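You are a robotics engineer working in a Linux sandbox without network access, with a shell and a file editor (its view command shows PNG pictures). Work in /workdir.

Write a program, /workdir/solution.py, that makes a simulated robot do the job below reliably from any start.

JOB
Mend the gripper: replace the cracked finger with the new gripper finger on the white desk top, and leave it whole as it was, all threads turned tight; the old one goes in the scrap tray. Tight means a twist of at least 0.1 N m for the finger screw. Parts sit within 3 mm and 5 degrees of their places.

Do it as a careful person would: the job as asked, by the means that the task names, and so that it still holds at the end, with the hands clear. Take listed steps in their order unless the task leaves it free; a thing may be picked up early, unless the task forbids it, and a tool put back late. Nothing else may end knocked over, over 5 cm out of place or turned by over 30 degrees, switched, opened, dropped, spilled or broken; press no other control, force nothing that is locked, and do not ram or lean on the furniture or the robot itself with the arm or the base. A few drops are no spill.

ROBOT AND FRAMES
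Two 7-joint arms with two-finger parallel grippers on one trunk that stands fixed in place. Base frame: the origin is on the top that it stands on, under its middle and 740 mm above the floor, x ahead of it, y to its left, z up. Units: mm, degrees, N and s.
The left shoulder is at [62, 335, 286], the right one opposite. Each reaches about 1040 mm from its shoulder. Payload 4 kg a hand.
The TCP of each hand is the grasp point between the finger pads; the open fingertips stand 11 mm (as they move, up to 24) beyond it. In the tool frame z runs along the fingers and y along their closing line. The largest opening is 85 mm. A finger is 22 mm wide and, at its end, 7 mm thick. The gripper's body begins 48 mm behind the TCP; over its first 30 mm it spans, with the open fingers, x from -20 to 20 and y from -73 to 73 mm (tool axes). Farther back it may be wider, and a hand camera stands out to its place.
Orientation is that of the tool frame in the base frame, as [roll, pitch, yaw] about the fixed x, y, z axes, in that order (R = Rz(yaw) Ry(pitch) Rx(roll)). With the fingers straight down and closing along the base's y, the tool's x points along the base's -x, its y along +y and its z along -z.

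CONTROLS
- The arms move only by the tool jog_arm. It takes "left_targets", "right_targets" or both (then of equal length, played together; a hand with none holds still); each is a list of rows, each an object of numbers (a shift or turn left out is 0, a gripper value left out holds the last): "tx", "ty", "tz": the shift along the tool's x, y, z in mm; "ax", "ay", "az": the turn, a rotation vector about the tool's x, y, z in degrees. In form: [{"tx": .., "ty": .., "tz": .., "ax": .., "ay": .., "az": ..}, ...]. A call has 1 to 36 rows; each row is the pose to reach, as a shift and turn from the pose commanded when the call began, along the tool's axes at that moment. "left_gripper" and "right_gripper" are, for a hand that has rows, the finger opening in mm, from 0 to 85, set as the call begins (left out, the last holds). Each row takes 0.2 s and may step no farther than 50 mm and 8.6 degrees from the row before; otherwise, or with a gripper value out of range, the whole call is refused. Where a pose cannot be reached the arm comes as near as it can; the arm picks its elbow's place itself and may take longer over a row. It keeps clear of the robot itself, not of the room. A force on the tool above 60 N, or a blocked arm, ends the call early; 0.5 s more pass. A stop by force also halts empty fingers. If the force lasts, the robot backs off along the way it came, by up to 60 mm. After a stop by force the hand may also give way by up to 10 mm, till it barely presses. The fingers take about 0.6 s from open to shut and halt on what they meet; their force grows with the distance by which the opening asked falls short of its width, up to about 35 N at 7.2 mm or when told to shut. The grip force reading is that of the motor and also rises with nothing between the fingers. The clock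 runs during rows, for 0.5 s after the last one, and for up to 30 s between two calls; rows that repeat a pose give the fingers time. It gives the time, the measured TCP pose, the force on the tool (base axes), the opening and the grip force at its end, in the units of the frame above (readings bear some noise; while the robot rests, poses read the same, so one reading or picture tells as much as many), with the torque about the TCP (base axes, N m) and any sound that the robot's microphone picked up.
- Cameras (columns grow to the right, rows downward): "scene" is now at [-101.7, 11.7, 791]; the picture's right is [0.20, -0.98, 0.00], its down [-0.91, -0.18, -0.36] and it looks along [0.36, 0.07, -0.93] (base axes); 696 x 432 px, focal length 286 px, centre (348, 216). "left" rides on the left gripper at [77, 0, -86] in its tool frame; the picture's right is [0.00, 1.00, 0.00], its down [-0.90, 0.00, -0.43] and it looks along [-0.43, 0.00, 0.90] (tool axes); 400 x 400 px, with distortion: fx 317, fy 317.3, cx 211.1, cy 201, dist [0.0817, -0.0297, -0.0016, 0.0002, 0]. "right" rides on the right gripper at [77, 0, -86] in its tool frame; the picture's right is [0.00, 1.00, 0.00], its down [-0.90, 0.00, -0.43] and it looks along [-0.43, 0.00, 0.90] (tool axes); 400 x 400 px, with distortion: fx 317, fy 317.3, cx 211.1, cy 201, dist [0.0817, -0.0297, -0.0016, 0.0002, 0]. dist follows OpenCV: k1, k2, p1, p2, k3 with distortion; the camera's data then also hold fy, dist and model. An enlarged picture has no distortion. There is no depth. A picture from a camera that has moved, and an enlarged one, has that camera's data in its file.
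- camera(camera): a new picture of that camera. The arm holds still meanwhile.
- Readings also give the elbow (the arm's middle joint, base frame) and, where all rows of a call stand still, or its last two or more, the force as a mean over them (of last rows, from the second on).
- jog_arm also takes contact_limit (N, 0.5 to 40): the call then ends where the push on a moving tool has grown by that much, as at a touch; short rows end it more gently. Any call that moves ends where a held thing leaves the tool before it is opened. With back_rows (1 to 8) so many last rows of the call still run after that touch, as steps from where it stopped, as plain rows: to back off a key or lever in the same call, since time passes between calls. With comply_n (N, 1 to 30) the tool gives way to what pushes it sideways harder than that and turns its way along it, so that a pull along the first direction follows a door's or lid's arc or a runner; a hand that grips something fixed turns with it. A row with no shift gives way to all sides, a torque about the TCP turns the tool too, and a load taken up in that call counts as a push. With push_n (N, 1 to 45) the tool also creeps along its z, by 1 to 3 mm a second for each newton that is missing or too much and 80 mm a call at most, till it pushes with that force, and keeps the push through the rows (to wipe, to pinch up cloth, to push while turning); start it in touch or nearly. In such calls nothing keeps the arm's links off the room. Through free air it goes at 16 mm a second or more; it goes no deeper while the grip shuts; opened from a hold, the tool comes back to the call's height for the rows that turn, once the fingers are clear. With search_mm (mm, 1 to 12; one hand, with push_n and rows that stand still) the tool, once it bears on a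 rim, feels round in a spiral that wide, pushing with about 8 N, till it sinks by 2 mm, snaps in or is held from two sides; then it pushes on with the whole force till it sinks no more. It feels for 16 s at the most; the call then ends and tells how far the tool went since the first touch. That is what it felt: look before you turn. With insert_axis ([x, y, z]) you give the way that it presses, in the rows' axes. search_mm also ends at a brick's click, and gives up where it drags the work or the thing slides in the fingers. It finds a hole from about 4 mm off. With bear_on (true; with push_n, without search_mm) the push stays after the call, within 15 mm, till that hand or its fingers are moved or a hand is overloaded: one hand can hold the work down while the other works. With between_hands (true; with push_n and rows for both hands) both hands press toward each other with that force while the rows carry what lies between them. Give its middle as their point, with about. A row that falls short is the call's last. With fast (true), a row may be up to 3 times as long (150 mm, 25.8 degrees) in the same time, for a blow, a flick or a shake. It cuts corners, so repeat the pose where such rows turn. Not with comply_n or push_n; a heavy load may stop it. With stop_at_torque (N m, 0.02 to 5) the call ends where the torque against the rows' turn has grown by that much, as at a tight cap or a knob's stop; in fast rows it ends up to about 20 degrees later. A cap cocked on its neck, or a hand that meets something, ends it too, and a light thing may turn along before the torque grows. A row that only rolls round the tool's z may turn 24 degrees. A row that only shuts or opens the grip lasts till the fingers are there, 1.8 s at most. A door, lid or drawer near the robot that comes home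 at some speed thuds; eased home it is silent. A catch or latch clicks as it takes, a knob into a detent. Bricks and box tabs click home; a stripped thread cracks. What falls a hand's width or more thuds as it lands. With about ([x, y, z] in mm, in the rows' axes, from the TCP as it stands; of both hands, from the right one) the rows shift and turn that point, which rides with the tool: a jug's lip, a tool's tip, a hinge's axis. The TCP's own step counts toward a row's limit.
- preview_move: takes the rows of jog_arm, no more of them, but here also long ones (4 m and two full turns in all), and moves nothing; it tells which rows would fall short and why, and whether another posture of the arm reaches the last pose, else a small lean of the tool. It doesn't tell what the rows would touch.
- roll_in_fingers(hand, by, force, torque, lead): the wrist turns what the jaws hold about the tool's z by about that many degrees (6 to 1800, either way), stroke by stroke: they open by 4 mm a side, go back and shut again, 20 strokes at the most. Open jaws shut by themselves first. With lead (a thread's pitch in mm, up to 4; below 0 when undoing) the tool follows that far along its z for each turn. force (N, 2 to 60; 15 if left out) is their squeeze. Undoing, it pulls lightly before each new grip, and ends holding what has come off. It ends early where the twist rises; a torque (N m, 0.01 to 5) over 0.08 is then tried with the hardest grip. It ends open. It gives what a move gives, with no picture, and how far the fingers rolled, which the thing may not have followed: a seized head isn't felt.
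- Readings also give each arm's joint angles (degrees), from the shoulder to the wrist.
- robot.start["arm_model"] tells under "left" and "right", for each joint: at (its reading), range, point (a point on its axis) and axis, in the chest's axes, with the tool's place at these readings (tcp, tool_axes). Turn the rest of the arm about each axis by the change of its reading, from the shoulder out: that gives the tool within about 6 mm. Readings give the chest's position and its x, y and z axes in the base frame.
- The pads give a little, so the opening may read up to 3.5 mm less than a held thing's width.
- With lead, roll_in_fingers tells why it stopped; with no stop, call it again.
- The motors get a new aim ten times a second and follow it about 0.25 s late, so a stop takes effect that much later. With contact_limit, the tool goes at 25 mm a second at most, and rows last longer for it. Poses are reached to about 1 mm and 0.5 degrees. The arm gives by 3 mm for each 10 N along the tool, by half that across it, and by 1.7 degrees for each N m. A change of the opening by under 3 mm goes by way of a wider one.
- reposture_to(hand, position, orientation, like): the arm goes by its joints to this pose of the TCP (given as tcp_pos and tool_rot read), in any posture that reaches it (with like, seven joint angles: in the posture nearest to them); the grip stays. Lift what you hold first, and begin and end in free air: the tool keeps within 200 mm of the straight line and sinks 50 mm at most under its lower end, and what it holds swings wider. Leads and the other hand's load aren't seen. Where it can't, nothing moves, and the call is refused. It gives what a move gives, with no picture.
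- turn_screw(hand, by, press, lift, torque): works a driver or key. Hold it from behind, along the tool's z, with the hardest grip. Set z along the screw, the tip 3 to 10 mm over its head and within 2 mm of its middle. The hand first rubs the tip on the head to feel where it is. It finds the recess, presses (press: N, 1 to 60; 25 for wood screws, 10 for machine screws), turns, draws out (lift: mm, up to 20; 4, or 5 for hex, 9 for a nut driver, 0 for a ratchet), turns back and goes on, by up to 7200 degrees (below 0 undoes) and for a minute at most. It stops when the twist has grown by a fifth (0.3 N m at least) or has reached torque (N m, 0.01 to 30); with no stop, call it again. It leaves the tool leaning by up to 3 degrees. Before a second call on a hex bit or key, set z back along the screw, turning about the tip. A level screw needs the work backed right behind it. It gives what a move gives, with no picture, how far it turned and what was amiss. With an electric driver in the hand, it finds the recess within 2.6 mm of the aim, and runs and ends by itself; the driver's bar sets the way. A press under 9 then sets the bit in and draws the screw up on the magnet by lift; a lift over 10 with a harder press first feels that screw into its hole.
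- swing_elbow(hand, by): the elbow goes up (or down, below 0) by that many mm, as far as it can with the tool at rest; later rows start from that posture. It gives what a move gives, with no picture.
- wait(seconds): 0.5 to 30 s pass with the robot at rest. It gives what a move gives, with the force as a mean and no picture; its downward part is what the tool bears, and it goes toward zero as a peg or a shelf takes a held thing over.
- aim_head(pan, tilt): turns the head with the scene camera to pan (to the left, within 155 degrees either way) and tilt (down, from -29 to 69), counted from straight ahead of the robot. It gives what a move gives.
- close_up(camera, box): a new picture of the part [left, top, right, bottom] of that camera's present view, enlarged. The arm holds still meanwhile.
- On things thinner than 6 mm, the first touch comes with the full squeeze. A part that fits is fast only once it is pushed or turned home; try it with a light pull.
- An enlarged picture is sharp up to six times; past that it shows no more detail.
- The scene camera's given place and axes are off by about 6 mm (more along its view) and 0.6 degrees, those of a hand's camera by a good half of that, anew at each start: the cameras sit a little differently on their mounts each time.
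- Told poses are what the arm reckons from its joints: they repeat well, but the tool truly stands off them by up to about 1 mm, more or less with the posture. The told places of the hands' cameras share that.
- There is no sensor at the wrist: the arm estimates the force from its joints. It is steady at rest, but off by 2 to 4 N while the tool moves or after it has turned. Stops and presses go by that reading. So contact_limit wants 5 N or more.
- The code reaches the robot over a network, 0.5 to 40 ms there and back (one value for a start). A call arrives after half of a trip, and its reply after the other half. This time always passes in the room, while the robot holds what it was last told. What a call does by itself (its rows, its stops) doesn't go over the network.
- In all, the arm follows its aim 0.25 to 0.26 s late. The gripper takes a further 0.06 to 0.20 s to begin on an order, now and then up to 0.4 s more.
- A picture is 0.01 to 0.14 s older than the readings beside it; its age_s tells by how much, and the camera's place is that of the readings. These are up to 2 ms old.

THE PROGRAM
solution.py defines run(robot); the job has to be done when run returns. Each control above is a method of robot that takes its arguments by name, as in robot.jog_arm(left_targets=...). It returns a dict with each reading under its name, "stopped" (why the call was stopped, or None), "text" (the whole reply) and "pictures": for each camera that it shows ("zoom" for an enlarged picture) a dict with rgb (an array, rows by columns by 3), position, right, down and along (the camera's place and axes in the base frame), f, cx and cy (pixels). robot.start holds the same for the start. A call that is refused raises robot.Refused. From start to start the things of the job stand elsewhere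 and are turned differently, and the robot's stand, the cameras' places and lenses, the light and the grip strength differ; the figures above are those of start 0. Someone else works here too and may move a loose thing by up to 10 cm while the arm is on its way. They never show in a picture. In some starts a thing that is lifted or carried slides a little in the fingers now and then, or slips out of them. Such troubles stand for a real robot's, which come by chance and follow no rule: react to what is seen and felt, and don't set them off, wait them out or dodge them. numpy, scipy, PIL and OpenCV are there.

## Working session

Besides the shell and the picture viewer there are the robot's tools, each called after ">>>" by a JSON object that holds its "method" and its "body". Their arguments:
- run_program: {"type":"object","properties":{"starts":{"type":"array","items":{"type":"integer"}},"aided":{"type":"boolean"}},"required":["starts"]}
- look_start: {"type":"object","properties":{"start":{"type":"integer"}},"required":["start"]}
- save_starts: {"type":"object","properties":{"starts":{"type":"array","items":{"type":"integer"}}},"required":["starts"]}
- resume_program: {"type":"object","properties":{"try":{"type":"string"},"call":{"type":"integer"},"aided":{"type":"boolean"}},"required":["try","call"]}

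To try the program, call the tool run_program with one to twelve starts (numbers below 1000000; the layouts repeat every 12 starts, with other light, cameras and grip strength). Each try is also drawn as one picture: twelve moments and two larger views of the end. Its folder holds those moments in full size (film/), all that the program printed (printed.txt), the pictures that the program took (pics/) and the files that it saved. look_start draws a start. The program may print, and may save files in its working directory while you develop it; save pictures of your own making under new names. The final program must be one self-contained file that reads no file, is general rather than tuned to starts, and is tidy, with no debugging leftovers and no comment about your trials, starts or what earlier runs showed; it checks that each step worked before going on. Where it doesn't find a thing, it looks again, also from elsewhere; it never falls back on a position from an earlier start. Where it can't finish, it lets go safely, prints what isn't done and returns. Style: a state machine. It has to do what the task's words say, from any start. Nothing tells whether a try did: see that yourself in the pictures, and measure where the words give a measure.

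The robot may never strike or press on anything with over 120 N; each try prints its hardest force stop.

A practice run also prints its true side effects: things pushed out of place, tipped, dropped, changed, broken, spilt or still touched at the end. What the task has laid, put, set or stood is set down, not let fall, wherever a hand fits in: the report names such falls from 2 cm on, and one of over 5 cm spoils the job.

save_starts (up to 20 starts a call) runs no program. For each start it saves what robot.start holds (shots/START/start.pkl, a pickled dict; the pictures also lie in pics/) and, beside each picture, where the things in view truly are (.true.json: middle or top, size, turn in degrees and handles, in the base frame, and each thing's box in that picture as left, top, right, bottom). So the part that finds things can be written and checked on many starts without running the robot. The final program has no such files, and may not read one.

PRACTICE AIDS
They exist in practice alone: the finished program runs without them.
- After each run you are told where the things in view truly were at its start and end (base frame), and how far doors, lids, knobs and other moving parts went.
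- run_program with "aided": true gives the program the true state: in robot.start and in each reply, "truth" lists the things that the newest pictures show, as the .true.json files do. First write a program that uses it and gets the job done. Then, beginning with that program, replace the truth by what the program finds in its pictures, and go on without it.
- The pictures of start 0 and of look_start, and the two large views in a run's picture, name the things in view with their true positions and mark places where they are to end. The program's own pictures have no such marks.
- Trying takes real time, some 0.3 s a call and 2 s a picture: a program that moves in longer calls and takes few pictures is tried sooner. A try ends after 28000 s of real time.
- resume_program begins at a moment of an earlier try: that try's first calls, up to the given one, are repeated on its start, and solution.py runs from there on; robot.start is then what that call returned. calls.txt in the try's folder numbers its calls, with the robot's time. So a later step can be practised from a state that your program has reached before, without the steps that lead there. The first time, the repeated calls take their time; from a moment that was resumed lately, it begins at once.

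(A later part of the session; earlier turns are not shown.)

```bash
        hand.go(raised(stops[0].poses[0], 40), np.vstack([hand.plan([raised(stops[0].poses[0], 40)] + stops[0].poses)[1]]
                                                         + [stop.joints for stop in stops]))
        found = find_fingers(self.view(hand, apply(seat, (0, 0, 20)), 75), "tan", POCKET_FLOOR, FINGER_RESTS[:1])
        score, seen = max(found, key=lambda each: each[0], default=(0, None))
        if score < 0.8 or distance(seen, seat) > 40:
            raise Trouble("the cracked finger is not where it seemed to be")
        over = seen @ inverse(seat)
        sightings = []
        for stop in stops:
            hand.travel(over @ stop.poses[0], stop.joints[0])
            view = self.view(hand, apply(seen, heads.mean(0)), 30)
            places, clearness = find_circles(view, seen, heads, HEAD_WIDTH, 14)
            if clearness.min() > 0.3:
                sightings.append((view, view.pixels(places)))
        if len(sightings) < 3:
            raise Trouble("the cracked finger's screws cannot be made out")
        seen = adjust(sightings, seen)[1]
        sightings = [(view, view.pixels(find_circles(view, seen, heads, HEAD_WIDTH, 2)[0])) for view, _ in sightings]
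        correction, seen, misfit = adjust(sightings, seen)
        if misfit > 0.7:
            raise Trouble(f"the views of the {hand.name} camera do not agree")
        self.eyes[hand].correction, self.seats[hand] = correction, seen
        self.note("seat", seen)
E
sed -i 's/^import itertools$/import itertools\nfrom collections import Counter, namedtuple/' src/a_geometry.py
cat > src/e_driver.py <<'E'

# ---------------------------------------------------------------- the screwdriver
# Its frame lies at its rear end, x toward the tip. One hand picks it up by the neck and passes it
# to the other, which holds it from behind.

DRIVER_BALLS = np.vstack([balls_along((14, 0, 0), (96, 0, 0), 5, 17), balls_along((120, 0, 0), (200, 0, 0), 5, 5)])
TIP_AT_PALM = (0.0, 0.0, 156.0)     # the tip in the tool frame when the rear end touches the palm
BLACK_MIDDLE = 5.0                  # seen from the hand, the black tip's middle lies so far before its end
STROKE = 49.0                       # half of a stroke: a quarter turn and the bit's play
PRESS = 2.6                         # the bit is aimed so far below where it rests
SEATED, LOOSE = 1.1, 6.0            # the tip's height over the foot in a seated and in a loose screw
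TWIST = 0.35                        # N m at which tightening stops


def neck_grasps():
    """(penalty, tool pose in the screwdriver's frame) for a hand that comes from above."""
    for azimuth, pitch, roll in itertools.product((0, 180), (0, -12, 12, -24, 24, -34, 34), (0, -14, 14, -28, 28)):
        grasp = shift(x=NECK) @ turn(x=roll) @ turn(y=pitch - 3) @ downward((0, 0, 15 + abs(roll) / 7), azimuth)
        yield (pitch / 20) ** 2 + (roll / 12) ** 2 + azimuth / 180, grasp


class Screwdriver:
    """Fetching, using and putting back the screwdriver."""

    def __init__(self, bench):
        self.bench = bench
        self.home = None            # where it was picked up and has to lie in the end
        self.astray = False         # whether it has left its home
        self.tip = np.array(TIP_AT_PALM)
        self.sight = None           # the camera's line to the black tip, in the tool frame
        self.azimuth = None         # the middle of the strokes

    @property
    def hand(self):
        return next((hand for hand in self.bench.hands if hand.held == "screwdriver"), None)

    @property
    def bit(self):
        """The frame at the tip, z along the shaft, in the tool frame."""
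        return frame(self.tip) @ turn(*np.degrees(np.cross((0, 0, 1), unit(self.tip))))

    @property
    def rear_grasp(self):
        return shift(x=DRIVER_LENGTH) @ turn(y=90) @ inverse(self.bit)

    def upright(self, point, azimuth):
        """The tool pose that holds the screwdriver plumb with its tip at the point."""
        return downward(point, azimuth) @ inverse(self.bit)

    # from the desk to the working hand and back

    def work_options(self, hand):
        seat = self.bench.seats[hand]
        outward = heading(seat[:3, 0])
        load = moved_balls(inverse(self.rear_grasp), DRIVER_BALLS)
        for aside in range(-140, 141, 20):
            azimuth = outward + aside
            poses = [self.upright(apply(seat, (9, 0, 90)), outward + np.clip(aside, -100, 100))]
            poses += [self.upright(apply(seat, hole + (0, 0, rise)), azimuth + swing)
                      for hole, rise in zip(HOLES, (30, 0)) for swing in (-STROKE, STROKE)]
            yield option(hand, poses, abs(aside) / 200, azimuth, opening=34, load=load, ignore=["seat"])

    def desk_options(self, hand, pose):
        for penalty, grasp in neck_grasps():
            at = pose @ grasp
            poses = [at @ shift(z=-150), at @ shift(z=-60), at, raised(at, 90)]
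            yield option(hand, poses, penalty, grasp, opening=52, load=NOTHING, ignore=["screwdriver"])

    def meeting(self, picker, grasp):
        """Where the two hands can both hold it, as low and as near to the middle of the work as may be."""
        worker, room = picker.other, self.bench.room
        normals, offsets = room.free_ground()
        spots = [((np.maximum((normals @ (x, y) - offsets).max() + 40, 0) / 45) ** 2 + abs(y) / 150 + z / 70, (x, y, z))
                 for x in range(200, 500, 50) for y in (-80, 0, 80) for z in (260, 320, 380, 440)]
        toward = heading(picker.arm.shoulder - worker.arm.shoulder)
        load, best = moved_balls(inverse(grasp), DRIVER_BALLS), (np.inf,)
        for remoteness, spot in sorted(spots):
            if remoteness + 1.5 > best[0]:
                break
            for aside, dip, roll in itertools.product((-30, 0, 30), (25, 40, 55), (-25, 0, 25)):
                pose = level(spot, toward + aside) @ turn(y=dip) @ turn(x=roll) @ shift(x=-60)
                neck = option(picker, [pose @ grasp @ shift(z=-70), pose @ grasp], remoteness, opening=52, load=load)
                for quarter in range(4 if neck.cost < best[0] else 0):
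                    at = pose @ turn(x=90 * quarter) @ self.rear_grasp
                    rear = option(worker, [at @ shift(z=-90), at], opening=56, load=NOTHING)
                    if neck.cost + rear.cost < best[0]:
                        others = picker.body(neck.joints, 52, NOTHING)
                        if worker.clearance(rear.joints, worker.tool_balls(56, NOTHING), others).min() > 3:
                            best = (neck.cost + rear.cost, neck, rear)
        if not np.isfinite(best[0]):
            raise Trouble("the hands cannot meet to pass the screwdriver")
        return best[1:]

    def pick_up(self, pickers):
        """Lifts it by the neck with one of the (penalty, hand); returns the hand and its grasp."""
        bench = self.bench
        best = bench.approach("screwdriver", lambda pose: (
            each._replace(cost=each.cost + penalty) for penalty, hand in pickers
            for each in self.desk_options(hand, pose)), 52)
        hand, grasp, seen = best.hand, best.detail, bench.places["screwdriver"]
        hand.move(seen @ grasp @ shift(z=-75))
        if bench.spot("screwdriver", bench.eyes[hand].wide()) and distance(seen, bench.places["screwdriver"]) > 15:
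            raise Trouble("the screwdriver has been moved")
        at = bench.places["screwdriver"] @ grasp
        hand.move(at @ shift(z=-35))
        if hand.press(at) > 8:
            raise Trouble("something is in the way of the screwdriver's neck")
        hand.take("screwdriver", (20, 34), moved_balls(inverse(grasp), DRIVER_BALLS))
        if not self.astray:
            self.home = bench.places["screwdriver"]
        self.astray = True
        bench.lifted("screwdriver")
        hand.move(raised(hand.aim, 90), step=20)
        return hand, grasp

    def fetch(self):
        self.tip = np.array(TIP_AT_PALM)
        picker, grasp = self.pick_up([(min(each.cost for each in self.work_options(hand)), hand.other)
                                      for hand in self.bench.seats])
        worker = picker.other
        neck, rear = self.meeting(picker, grasp)
        picker.go(neck.poses[1], neck.joints[1:])
        worker.release(56)
        load, picker.load = picker.load, NOTHING
        try:
            worker.travel(rear.poses[0], rear.joints[0])
        finally:
            picker.load = load
        picker.check(None)
        worker.move(rear.poses[1] @ shift(z=-60))
        if worker.press(rear.poses[1] @ shift(z=-10), 9) > 4:
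            worker.move(rear.poses[0])
            raise Trouble("the screwdriver's handle does not enter the jaws")
        worker.touch(rear.poses[1] @ shift(z=12), 6, 1.5)
        worker.take("screwdriver", (26, 38), moved_balls(inverse(self.rear_grasp), DRIVER_BALLS))
        picker.release(52)
        picker.move(neck.poses[0])

    def lay_down(self, hand, grasp):
        at = self.home @ grasp
        best = cheapest([option(hand, [raised(at, 90), at], load=NOTHING, ignore=["screwdriver"])], "the screwdriver's place")
        hand.go(best.poses[0], best.joints)
        hand.move(raised(at, 15), step=25)
        hand.press(raised(at, -3), 9)
        hand.release(52)
        self.astray = False
        self.bench.note("screwdriver", self.home)
        hand.move(at @ shift(z=-110))

    def stow(self):
        worker = self.hand
        picker = worker.other
        grasp = cheapest(self.desk_options(picker, self.home), "the screwdriver's place").detail
        neck, rear = self.meeting(picker, grasp)
        worker.go(rear.poses[1], rear.joints[1:])
        picker.release(52)
        picker.travel(neck.poses[0], neck.joints[0])
        worker.check(None)
        picker.move(neck.poses[1] @ shift(z=-40))
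        if picker.press(neck.poses[1], 9) > 5:
            picker.move(neck.poses[0])
            raise Trouble("the screwdriver's neck does not enter the jaws")
        picker.take("screwdriver", (20, 34), moved_balls(inverse(grasp), DRIVER_BALLS))
        worker.release(56)
        worker.move(rear.poses[0])
        self.lay_down(picker, grasp)

    # at the screws

    def set_length(self, length):
        origin, ray = self.sight
        black = origin + ray * (length - BLACK_MIDDLE - origin[2]) / ray[2]
        self.tip = black + BLACK_MIDDLE * unit(black)

    def measure(self):
        """Finds the tip in the hand, by sight over bare desk and by touch on the finger's foot."""
        hand = self.hand
        seat = self.bench.seats[hand]
        best = cheapest(self.work_options(hand), "the screws")
        self.azimuth = best.detail
        if distance(hand.pose, best.poses[0]) < 170:
            hand.move(raised(hand.aim, max(best.poses[0][2, 3] - hand.aim[2, 3], 0)))
        else:
            hand.go(best.poses[0], best.joints)
        ahead = best.poses[0][:3, 0]
        spots = [frame(seat[:3, :3] @ (along, across, 0)) @ best.poses[0]
                 for along, across in ((0, 70), (0, -70), (70, 0), (70, 70), (70, -70), (0, 110), (0, -110))]
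        for spot in sorted(spots, key=lambda spot: spot[:3, 3] @ ahead):
            if hand.plan([best.poses[0], spot])[0] < best.cost + 3:
                hand.move(spot)
                expected = apply(hand.pose, self.tip)
                view = self.bench.view(hand, expected, 28)
                pixel = find_bit(view, expected)
                if pixel is not None:
                    break
        else:
            raise Trouble("the screwdriver's tip cannot be made out")
        tool = view.told @ inverse(self.bench.eyes[hand].mount)
        self.sight = apply(inverse(tool), view.pose[:3, 3]), tool[:3, :3].T @ view.ray(pixel)
        self.set_length(self.tip[2])
        foot = apply(seat, (9, 7, FOOT))
        hand.move(self.upright(foot + (0, 0, 82), self.azimuth))
        hand.move(self.upright(foot + (0, 0, 14), self.azimuth))
        for _ in range(3):
            hand.touch(self.upright(foot - (0, 0, 10), self.azimuth), 6, 2)
            if hand.press(raised(hand.pose, -2.0)) > 1.2:
                break
            hand.aim = hand.pose
        length = self.tip[2] + apply(hand.pose, self.tip)[2] - foot[2]
        hand.move(raised(hand.pose, 30))
        if abs(length - TIP_AT_PALM[2]) > 14:
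            raise Trouble("the screwdriver's tip did not meet the foot")
        self.set_length(length)

    def aim_at(self, index, rise):
        """The place of a screw whose head stands so high, as seen from right above it."""
        hand = self.hand
        seat = self.bench.seats[hand]
        outward = heading(seat[:3, 0])
        head = HOLES[index] + (0, 0, HEAD_RIM + rise)
        hand.move(raised(hand.aim, max(seat[2, 3] + 40 - apply(hand.aim, self.tip)[2], 0)))
        hand.move(self.upright(apply(seat, head + (0, 0, 32)), outward + np.clip(wrap(self.azimuth - outward), -100, 100)))
        places, clearness = find_circles(self.bench.view(hand, apply(seat, head), 20), seat, [head], HEAD_WIDTH, 3)
        if clearness[0] < 0.25:
            raise Trouble("a screw's head is not where it should be")
        return places[0] - (0, 0, HEAD_RIM + rise)

    def stroke(self, place, height, way, **options):
        """Lifts the bit, turns it back, sets it in and turns it (way 1 undoes, -1 tightens).

        Returns the tip's height over the foot, and the angle at which the turn was stopped, if it was."""
        hand = self.hand

        def at(rise, swing):
            return self.upright(place + (0, 0, rise), self.azimuth + swing)

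        swing = wrap(heading(hand.aim[:3, 0]) - self.azimuth)
        back = np.linspace(swing, -way * STROKE, int(abs(swing + way * STROKE) / 8.3) + 2)
        poses = hand.line(at(height + 5, swing), 12) + [at(height + 5.5, angle) for angle in back]
        if hand.play(poses + [at(height + 1, back[-1]), at(height - PRESS, back[-1])]):
            raise Trouble("the screwdriver met something on its way into the screw")
        stopped = hand.play([at(height - PRESS, way * angle) for angle in np.linspace(-STROKE, STROKE, 13)[1:]], **options)
        reached = apply(hand.pose, self.tip)[2] - place[2]
        return reached, wrap(heading(hand.pose[:3, 0]) - self.azimuth) if stopped else None

    def draw_out(self):
        self.hand.move(raised(self.hand.pose, 30))

    def undo(self, index, heights):
        """Turns a screw out until it rises no more; heights keeps the tip's height after each stroke."""
        place = self.aim_at(index, heights[index] - SEATED)
        history = []
        while len(history) < 32:
            heights[index] = np.clip(self.stroke(place, heights[index], 1)[0], SEATED, LOOSE + 1)
            history.append(heights[index])
            if len(history) > 4 and history[-1] - history[-4] < 0.3:
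                break
        self.draw_out()
        if abs(heights[index] - LOOSE) > 0.8:
            raise Trouble("the screw does not come up")

    def run_in(self, index, heights, until):
        """Turns a screw in until the tip is down to that height, or until it is tight; tells whether it is."""
        place = self.aim_at(index, heights[index] - SEATED)
        history, stops, tight = [], [], False
        while not tight and heights[index] > until:
            height, angle = self.stroke(place, heights[index], -1, stop_at_torque=TWIST)
            heights[index] = np.clip(height, SEATED - 1, LOOSE + 1)
            history.append(height)
            stops = stops + [angle] if angle is not None else []
            tight = len(stops) > 1 and abs(stops[-1] - stops[-2]) < 15 and height < SEATED + 0.9
            if not tight and len(history) > 7 and history[-7] - history[-1] < 0.4:
                self.draw_out()
                raise Trouble("the screw does not go in")
        self.draw_out()
        return tight
E
cat > src/f_job.py <<'E'

# ---------------------------------------------------------------- the job

FINGER_BALLS = np.vstack([balls_along((-22, 0, 4), (22, 0, 4), 3, 14), [[-22, 0, 28, 15]]])
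SCREW_BALLS = np.array([[0, 0, 32, 6.0]])
PINCH = 3.0                 # the pads' middle stands so far from a screw's, away from the upright
STANDING = SHANK - FOOT     # a loose screw's head stands so high over the foot
TRIES = 5


def finger_grasp(azimuth):
    """The tool pose, in a finger's frame, that takes its upright by the sides."""
    return downward((-24, 0, 75), azimuth)


def pinch(index, azimuth):
    """The tool pose, in a finger's frame, that takes a loose screw by its head."""
    return downward(HOLES[index] + (PINCH, 0, FINGERTIP + 2), azimuth)


class Job:
    """The state machine. Each state does one step, checks it and returns the name of the next state."""

    STAGES = ("rise", "survey", "calibrate", "undo_screws", "scrap_old_finger", "fit_new_finger",
              "move_screws", "tighten_screws", "inspect")

    def __init__(self, robot):
        self.bench = Bench(robot)
        self.driver = Screwdriver(self.bench)
        self.todo = list(self.STAGES)
        self.heights = [SEATED, SEATED]     # of the screwdriver's tip over the foot, in each screw
        self.undone, self.moved, self.tight = set(), set(), set()

    def run(self):
        state, failures = self.todo[0], Counter()
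        while state != "done":
            try:
                state = getattr(self, state)()
            except Trouble as trouble:
                print(f"{state}: {trouble}")
                raise

    def advance(self):
        self.todo.pop(0)
        return self.todo[0] if self.todo else "done"

    def busy(self, hand):
        """What it costs to free a hand first."""
        return 5.0 if hand.held else 0.0

    def rise(self):
        hands = self.bench.hands
        for hand in hands:
            hand.move(raised(hand.aim, max(0, hand.home[2, 3] - hand.aim[2, 3])))
        for hand in sorted(hands, key=lambda hand: -abs(hand.pose[1, 3])):
            hand.travel(hand.home, hand.plan([hand.home])[1][0])
        return self.advance()

    def survey(self):
        bench = self.bench
        bench.link.call("aim_head", pan=0, tilt=69)
        panorama = bench.head.panorama(DESK_CORNERS)
        for thing in ("seat", "tray", "new finger", "screwdriver"):
            if thing not in bench.places:
                bench.search(thing, panorama)
        return self.advance()

    def calibrate(self):
        bench = self.bench
        for hand in sorted(bench.hands, key=lambda hand: -norm(bench.places["screwdriver"][:3, 3] - hand.arm.shoulder)):
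            if hand not in bench.seats:
                bench.calibrate(hand)
        if not bench.seats:
            raise Trouble("no hand reaches the cracked finger")
        return self.advance()

    def fetch_driver(self):
        self.driver.fetch()
        return self.todo[0]

    def stow_driver(self):
        self.driver.stow()
        return self.todo[0]

    def undo_screws(self):
        if not self.driver.hand:
            return "fetch_driver"
        self.driver.measure()
        for index in sorted({0, 1} - self.undone):
            self.driver.undo(index, self.heights)
            self.undone.add(index)
        return self.advance()

    def set_down(self, hand, at):
        """Lowers the held finger until it bears, and lets it go; returns how far above its aim it stood."""
        hand.move(raised(at, 14), step=25)
        short = hand.press(raised(at, -2), 10) - 2
        hand.move(raised(hand.pose, -0.5))
        hand.release(44)
        hand.move(raised(at, 60))
        return short

    def scrap_old_finger(self):
        bench = self.bench

        def options(tray):
            for hand, seat in bench.seats.items():
                for azimuth, swing in itertools.product((0, 180), range(-180, 180, 30)):
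                    grasp = finger_grasp(azimuth)
                    place = level((*tray[:2, 3], TRAY_FLOOR), heading(seat[:3, 0]) + swing)
                    poses = [raised(place @ grasp, 130), place @ grasp, place @ pinch(0, azimuth),
                             raised(seat @ grasp, 80), seat @ grasp, seat @ pinch(0, azimuth)]
                    yield option(hand, poses, self.busy(hand) + abs(swing) / 120 + azimuth / 180, (grasp, place),
                                 opening=44, load=NOTHING, ignore=["seat", "tray"])

        best = bench.approach("tray", options, 44)
        if best.hand.held:
            return "stow_driver"
        hand, (grasp, place) = best.hand, best.detail
        at = bench.seats[hand] @ grasp
        hand.go(best.poses[3], np.roll(best.joints, 3, 0))
        hand.move(raised(at, 25))
        hand.move(at, step=12)
        hand.take("old finger", (19, 27), moved_balls(inverse(grasp), FINGER_BALLS))
        if hand.press(raised(at, 14), 12) > 4:
            hand.move(at, step=3)
            hand.release(44)
            hand.move(raised(at, 80))
            self.undone.clear()
            self.todo.insert(0, "undo_screws")
            raise Trouble("a screw still holds the cracked finger")
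        hand.move(raised(at, 80), step=20)
        place = level((*bench.places["tray"][:2, 3], TRAY_FLOOR), heading(place[:3, 0]))
        hand.travel(raised(place @ grasp, 110), best.joints[0])
        self.set_down(hand, place @ grasp)
        bench.note("old finger", place)
        return self.advance()

    def sight_foot(self, hand, pose, rise, width, leeway):
        """Looks at a finger's two holes or screws from above; returns their places and how clear they are."""
        middles = HOLES + (0, 0, rise)
        options = [option(hand, [above], distance(hand.pose, above) / 100)
                   for azimuth in (-100, -50, 0, 50, 100) for above in [pose @ downward((9, 0, 112), azimuth)]]
        best = cheapest(options, "look at the finger")
        hand.go(best.poses[0], best.joints)
        view = self.bench.view(hand, apply(pose, middles.mean(0)), 24 + leeway)
        return find_circles(view, pose, middles, width, leeway)

    def fit_new_finger(self):
        bench = self.bench

        def options(finger):
            for hand, seat in bench.seats.items():
                for azimuth in (0, 180):
                    grasp = finger_grasp(azimuth)
                    here = option(hand, [raised(finger @ grasp, 130), finger @ grasp], opening=44, load=NOTHING,
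                                  ignore=["new finger"])
                    there = option(hand, [raised(seat @ grasp, 70), seat @ grasp], opening=44, load=NOTHING, ignore=["seat"])
                    yield here._replace(cost=here.cost + there.cost + self.busy(hand) + azimuth / 360, detail=(grasp, there))

        best = bench.approach("new finger", options, 44)
        if best.hand.held:
            return "stow_driver"
        hand, (grasp, there) = best.hand, best.detail
        seen = bench.places["new finger"]
        hand.move(raised(seen @ grasp, 50))
        if not bench.spot("new finger", bench.view(hand, apply(seen, (0, 0, 30)), 60)) or distance(seen, bench.places["new finger"]) > 12:
            raise Trouble("the new finger has been moved")
        finger = bench.places["new finger"]
        hand.move(raised(finger @ grasp, 25))
        hand.move(finger @ grasp, step=12)
        hand.take("new finger", (19, 27), moved_balls(inverse(grasp), FINGER_BALLS))
        bench.lifted("new finger")
        hand.move(raised(hand.aim, 100), step=20)
        hand.go(there.poses[0], there.joints)
        seat = bench.seats[hand]
        print("short", self.set_down(hand, seat @ grasp))
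        for _ in range(6):
            holes, clearness = self.sight_foot(hand, seat, 0, HOLE_WIDTH, 5)
            print("holes", apply(inverse(seat), holes) - HOLES, clearness)
            if clearness.min() < 0.2:
                raise Trouble("the new finger's holes are not to be seen")
            if norm(holes - apply(seat, HOLES)).max() < 0.6:
                return self.advance()
            finger = level(holes.mean(0), heading(holes[0] - holes[1])) @ frame(-HOLES.mean(0))
            hand.travel(raised(finger @ grasp, 40), there.joints[0])
            hand.move(finger @ grasp, step=12)
            hand.take("new finger", (19, 27), NOTHING)
            held = inverse(finger) @ hand.pose
            hand.move(raised(seat @ held, 2))
            hand.press(raised(seat @ held, -1.5), 10)
            hand.release(44)
            hand.move(raised(hand.aim, 40))
        raise Trouble("the new finger does not come to lie over the threads")

    def move_screws(self):
        bench = self.bench
        index = min({0, 1} - self.moved)

        def options(finger):
            for hand, seat in bench.seats.items():
                for azimuth in (0, 180):
                    grasp = pinch(index, azimuth)
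                    here = option(hand, [raised(finger @ grasp, 150), finger @ grasp], opening=24, load=NOTHING,
                                  ignore=["old finger", "tray"])
                    there = option(hand, [raised(seat @ grasp, 90), seat @ grasp], opening=24, load=NOTHING, ignore=["seat"])
                    yield here._replace(cost=here.cost + there.cost + self.busy(hand) + azimuth / 90, detail=(azimuth, there))

        best = bench.approach("old finger", options, 24)
        if best.hand.held:
            return "stow_driver"
        hand, (azimuth, there) = best.hand, best.detail
        finger = bench.places["old finger"]
        heads, clearness = self.sight_foot(hand, finger, STANDING + HEAD_RIM, HEAD_WIDTH, 4)
        print("heads", apply(inverse(finger), heads) - HOLES, clearness)
        if clearness[index] < 0.25:
            raise Trouble("a screw is missing from the old finger")
        offset = heads[index] - apply(finger, HOLES[index] + (0, 0, STANDING + HEAD_RIM))
        at = frame(offset) @ finger @ pinch(index, azimuth)
        hand.travel(raised(at, 80), best.joints[0])
        hand.move(raised(at, 16))
        hand.move(at, step=6)
        hand.take("screw", (6, 13), SCREW_BALLS)
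        held = inverse(at) @ hand.pose
        hand.move(raised(hand.aim, 16), step=8)
        hand.move(raised(at, 100), step=25)
        hand.go(there.poses[0], there.joints)
        at = bench.seats[hand] @ pinch(index, azimuth) @ shift(x=held[0, 3])
        hand.move(raised(at, 14), step=25)
        for across, along in ((0, 0), (0, 0.9), (0, -0.9), (0.8, 0), (-0.8, 0), (0, 1.8), (0, -1.8), (0, 2.7), (0, -2.7)):
            aim = at @ shift(along, across)
            hand.move(raised(aim, FOOT + 2.5))
            short = hand.press(raised(aim, FOOT - 3), 9)
            print("try", along, across, short)
            if short < 1.4:
                break
        else:
            raise Trouble("the screw does not find its hole")
        print("in", hand.press(raised(aim, -2), 9) - 2)
        hand.move(hand.pose)
        hand.release(24)
        hand.move(raised(aim, 90))
        self.moved.add(index)
        self.heights[index] = LOOSE
        return self.advance() if len(self.moved) == 2 else "move_screws"

    def tighten_screws(self):
        if not self.driver.hand:
            return "fetch_driver"
        self.driver.measure()
        for index, until in ((1, LOOSE - 2), (0, -np.inf), (1, -np.inf)):
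            if index not in self.tight and self.heights[index] > until and self.driver.run_in(index, self.heights, until):
                self.tight.add(index)
        return self.advance()

    def inspect(self):
        if self.driver.hand:
            return "stow_driver"
        for hand in self.bench.hands:
            hand.park(hand.other.body())
        return self.advance()


def run(robot):
    Job(robot).run()
E
cat > dev/p1.py <<'E'
exec(open('/workdir/dev/env.py').read())
import time
class Fake:
    start=pickle.load(open('/workdir/shots/1/start.pkl','rb'))
def bench_for(k):
    J=Job(Fake); b=J.bench; C,N,Dr,H,T=LAYOUTS[k]
    b.note('seat',level((*C[:2],74),C[2])); b.note('new finger',level((*N[:2],0),N[2])); b.note('tray',level((*T[:2],0),T[2]))
    b.note('screwdriver',level((*Dr[:2],13),Dr[2])@shift(-12)@turn(y=3)@shift(-90))
    for h in b.hands:
        b.seats[h]=b.places['seat']; b.link.readings[h.name+'_joint angles']=h.plan([h.home])[1][0]
    return J,b
if __name__=='__main__':
  for k in range(12):
    J,b=bench_for(k); d=J.driver; t=time.time()
    W={h.name:min(d.work_options(h),key=lambda o:o.cost) for h in b.hands}; P={h.name:min(d.desk_options(h,b.places['screwdriver']),key=lambda o:o.cost) for h in b.hands}
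    A=min(b.hands,key=lambda h:P[h.name].cost+W[h.other.name].cost)
    print(k,'work',{n:(round(o.cost,1),round(o.detail)) for n,o in W.items()},'pick',{n:round(o.cost,1) for n,o in P.items()},A.name,difference(downward((0,0,0),0),P[A.name].detail)[1].round(),round(time.time()-t,1),end=' ')
    try:
        t=time.time(); n,r=d.meeting(A,P[A.name].detail); print('meet',round(n.cost,1),round(r.cost,1),n.poses[1][:3,3].round(),r.poses[1][:3,2],round(time.time()-t,1))
    except Trouble as e: print(e)
E
python3 dev/p1.py
```

```text
0 work {'left': (np.float64(0.6), -10), 'right': (np.float64(0.1), 90)} pick {'left': np.float64(2.3), 'right': np.float64(0.0)} right [-0.  3.  0.] 0.5 meet 3.9 0.5 [178. -25. 260.] [-0.45 -0.78 -0.42] 0.1
1 work {'left': (np.float64(0.1), -90), 'right': (np.float64(0.7), -10)} pick {'left': np.float64(0.0), 'right': np.float64(3.0)} left [-0.  3.  0.] 0.5 meet 4.1 0.5 [189.  31. 260.] [-0.45  0.78 -0.42] 0.1
2 work {'left': (np.float64(1.4), 10), 'right': (np.float64(1.0), -50)} pick {'left': np.float64(2.1), 'right': np.float64(2.8)} left [-14.  -9.   1.] 0.4 meet 3.9 0.7 [219.  26. 243.] [ 0.29  0.5  -0.82] 0.0
3 work {'left': (np.float64(1.4), 10), 'right': (np.float64(1.0), -50)} pick {'left': np.float64(7.7), 'right': np.float64(4.2)} right [ -0. -31.  -0.] 0.3 meet 4.4 0.4 [255. -31. 236.] [-0.   -0.57 -0.82] 0.1
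4 work {'left': (np.float64(0.1), -90), 'right': (np.float64(0.6), -10)} pick {'left': np.float64(0.3), 'right': np.float64(1.8)} left [-0.  3.  0.] 0.4 meet 4.1 0.5 [189.  31. 260.] [-0.45  0.78 -0.42] 0.1
5 work {'left': (np.float64(0.1), -90), 'right': (np.float64(0.7), -10)} pick {'left': np.float64(5.7), 'right': np.float64(7.5)} left [14. 15.  2.] 0.5 meet 3.9 0.2 [195.  29. 253.] [-0.38  0.66 -0.64] 0.1
6 work {'left': (np.float64(0.1), -90), 'right': (np.float64(0.6), -10)} pick {'left': np.float64(inf), 'right': np.float64(7.4)} right [ 14. -31.  -4.] 0.5 meet 4.4 0.3 [314. -31. 236.] [ 0.29 -0.5  -0.82] 0.1
7 work {'left': (np.float64(0.1), -90), 'right': (np.float64(0.7), 10)} pick {'left': np.float64(13.9), 'right': np.float64(13.5)} right [-27.  36.  -9.] 0.5 the hands cannot meet to pass the screwdriver
8 work {'left': (np.float64(0.3), 50), 'right': (np.float64(0.7), 90)} pick {'left': np.float64(1.1), 'right': np.float64(1.8)} left [  -5.    0. -180.] 0.5 meet 3.9 0.0 [356.  28. 244.] [-0.    0.57 -0.82] 0.2
9 work {'left': (np.float64(0.1), -90), 'right': (np.float64(0.7), -10)} pick {'left': np.float64(2.7), 'right': np.float64(5.0)} left [14.  3.  0.] 0.5 meet 3.9 0.5 [211.  28. 244.] [-0.    0.57 -0.82] 0.1
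10 work {'left': (np.float64(0.6), -10), 'right': (np.float64(0.1), 90)} pick {'left': np.float64(2.3), 'right': np.float64(0.3)} right [-0.  3.  0.] 0.5 meet 3.9 0.5 [178. -25. 260.] [-0.45 -0.78 -0.42] 0.1
11 work {'left': (np.float64(0.6), -10), 'right': (np.float64(0.1), 90)} pick {'left': np.float64(2.0), 'right': np.float64(0.0)} right [-0.  3.  0.] 0.5 meet 3.9 0.5 [178. -25. 260.] [-0.45 -0.78 -0.42] 0.1
```

```bash
cd /workdir && ls -la . src dev && cat dev/mk.sh && wc -l src/*.py
```

```text
.:
total 76
drwxr-xr-x  9 agent agent  4096 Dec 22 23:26 .
drwxr-xr-x 22 root  root   4096 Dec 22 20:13 ..
drwxr-xr-x  2 agent agent  4096 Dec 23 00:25 __pycache__
drwxr-xr-x  2 agent agent  4096 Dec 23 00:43 dev
-rw-r--r--  1 agent agent   693 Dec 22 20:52 mont.py
drwxr-xr-x  2 agent agent  4096 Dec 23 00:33 pics
drwxr-xr-x 67 agent agent  4096 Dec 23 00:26 runs
drwxr-xr-x 14 agent agent  4096 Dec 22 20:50 shots
-rw-r--r--  1 agent agent 27079 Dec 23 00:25 solution.py
drwxr-xr-x  2 agent agent  4096 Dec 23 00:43 src
drwxr-xr-x  3 agent agent  4096 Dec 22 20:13 start0

dev:
total 172
drwxr-xr-x 2 agent agent 4096 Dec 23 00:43 .
drwxr-xr-x 9 agent agent 4096 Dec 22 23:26 ..
-rw-r--r-- 1 agent agent 2110 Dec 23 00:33 data.py
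-rw-r--r-- 1 agent agent 1318 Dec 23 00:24 dbg.py
-rw-r--r-- 1 agent agent  646 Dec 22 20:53 e1.py
-rw-r--r-- 1 agent agent  435 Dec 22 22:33 e10.py
-rw-r--r-- 1 agent agent  257 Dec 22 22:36 e11.py
-rw-r--r-- 1 agent agent  490 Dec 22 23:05 e12.py
-rw-r--r-- 1 agent agent  918 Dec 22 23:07 e13.py
-rw-r--r-- 1 agent agent  839 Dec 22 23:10 e14.py
-rw-r--r-- 1 agent agent 4778 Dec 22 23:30 e15.py
-rw-r--r-- 1 agent agent 1471 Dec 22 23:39 e16.py
-rw-r--r-- 1 agent agent  809 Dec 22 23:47 e17.py
-rw-r--r-- 1 agent agent 1532 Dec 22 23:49 e18.py
-rw-r--r-- 1 agent agent  731 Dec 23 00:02 e19.py
-rw-r--r-- 1 agent agent  748 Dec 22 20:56 e2.py
-rw-r--r-- 1 agent agent 5460 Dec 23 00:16 e20.py
-rw-r--r-- 1 agent agent 7600 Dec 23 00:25 e21.py
-rw-r--r-- 1 agent agent  516 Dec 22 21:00 e3.py
-rw-r--r-- 1 agent agent  522 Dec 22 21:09 e4.py
-rw-r--r-- 1 agent agent 1055 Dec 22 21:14 e5.py
-rw-r--r-- 1 agent agent  625 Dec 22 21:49 e6.py
-rw-r--r-- 1 agent agent  942 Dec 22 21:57 e7.py
-rw-r--r-- 1 agent agent  574 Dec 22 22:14 e8.py
-rw-r--r-- 1 agent agent 1005 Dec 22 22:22 e9.py
-rw-r--r-- 1 agent agent  393 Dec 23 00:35 env.py
-rw-r--r-- 1 agent agent 1030 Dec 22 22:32 g1.py
-rw-r--r-- 1 agent agent 1020 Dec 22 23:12 g2.py
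-rw-r--r-- 1 agent agent 1117 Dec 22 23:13 g3.py
-rw-r--r-- 1 agent agent  478 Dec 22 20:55 k1.py
-rw-r--r-- 1 agent agent  690 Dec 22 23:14 k2.py
-rw-r--r-- 1 agent agent 8516 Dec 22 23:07 lib.py
-rwxr-xr-x 1 agent agent  195 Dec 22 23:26 mk.sh
-rw-r--r-- 1 agent agent 1315 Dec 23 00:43 p1.py
-rw-r--r-- 1 agent agent  690 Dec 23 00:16 rec.py
-rw-r--r-- 1 agent agent  400 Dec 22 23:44 res.py
-rw-r--r-- 1 agent agent 1588 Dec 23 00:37 v1.py
-rw-r--r-- 1 agent agent 1600 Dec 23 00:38 v2.py

src:
total 88
drwxr-xr-x 2 agent agent  4096 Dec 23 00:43 .
drwxr-xr-x 9 agent agent  4096 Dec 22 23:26 ..
-rw-r--r-- 1 agent agent  2624 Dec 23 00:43 a_geometry.py
-rw-r--r-- 1 agent agent 18044 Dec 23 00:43 b_motion.py
-rw-r--r-- 1 agent agent 13828 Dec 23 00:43 c_vision.py
-rw-r--r-- 1 agent agent  8637 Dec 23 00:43 d_bench.py
-rw-r--r-- 1 agent agent 14250 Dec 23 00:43 e_driver.py
-rw-r--r-- 1 agent agent 11767 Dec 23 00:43 f_job.py
#!/bin/bash
# usage: mk.sh extra files... ; builds solution.py from src/a,b + given files
cd /workdir; cat src/a_geometry.py src/b_motion.py "$@" > solution.py; python3 -m py_compile solution.py
  105 src/a_geometry.py
  350 src/b_motion.py
  265 src/c_vision.py
  166 src/d_bench.py
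  276 src/e_driver.py
  265 src/f_job.py
 1427 total
```

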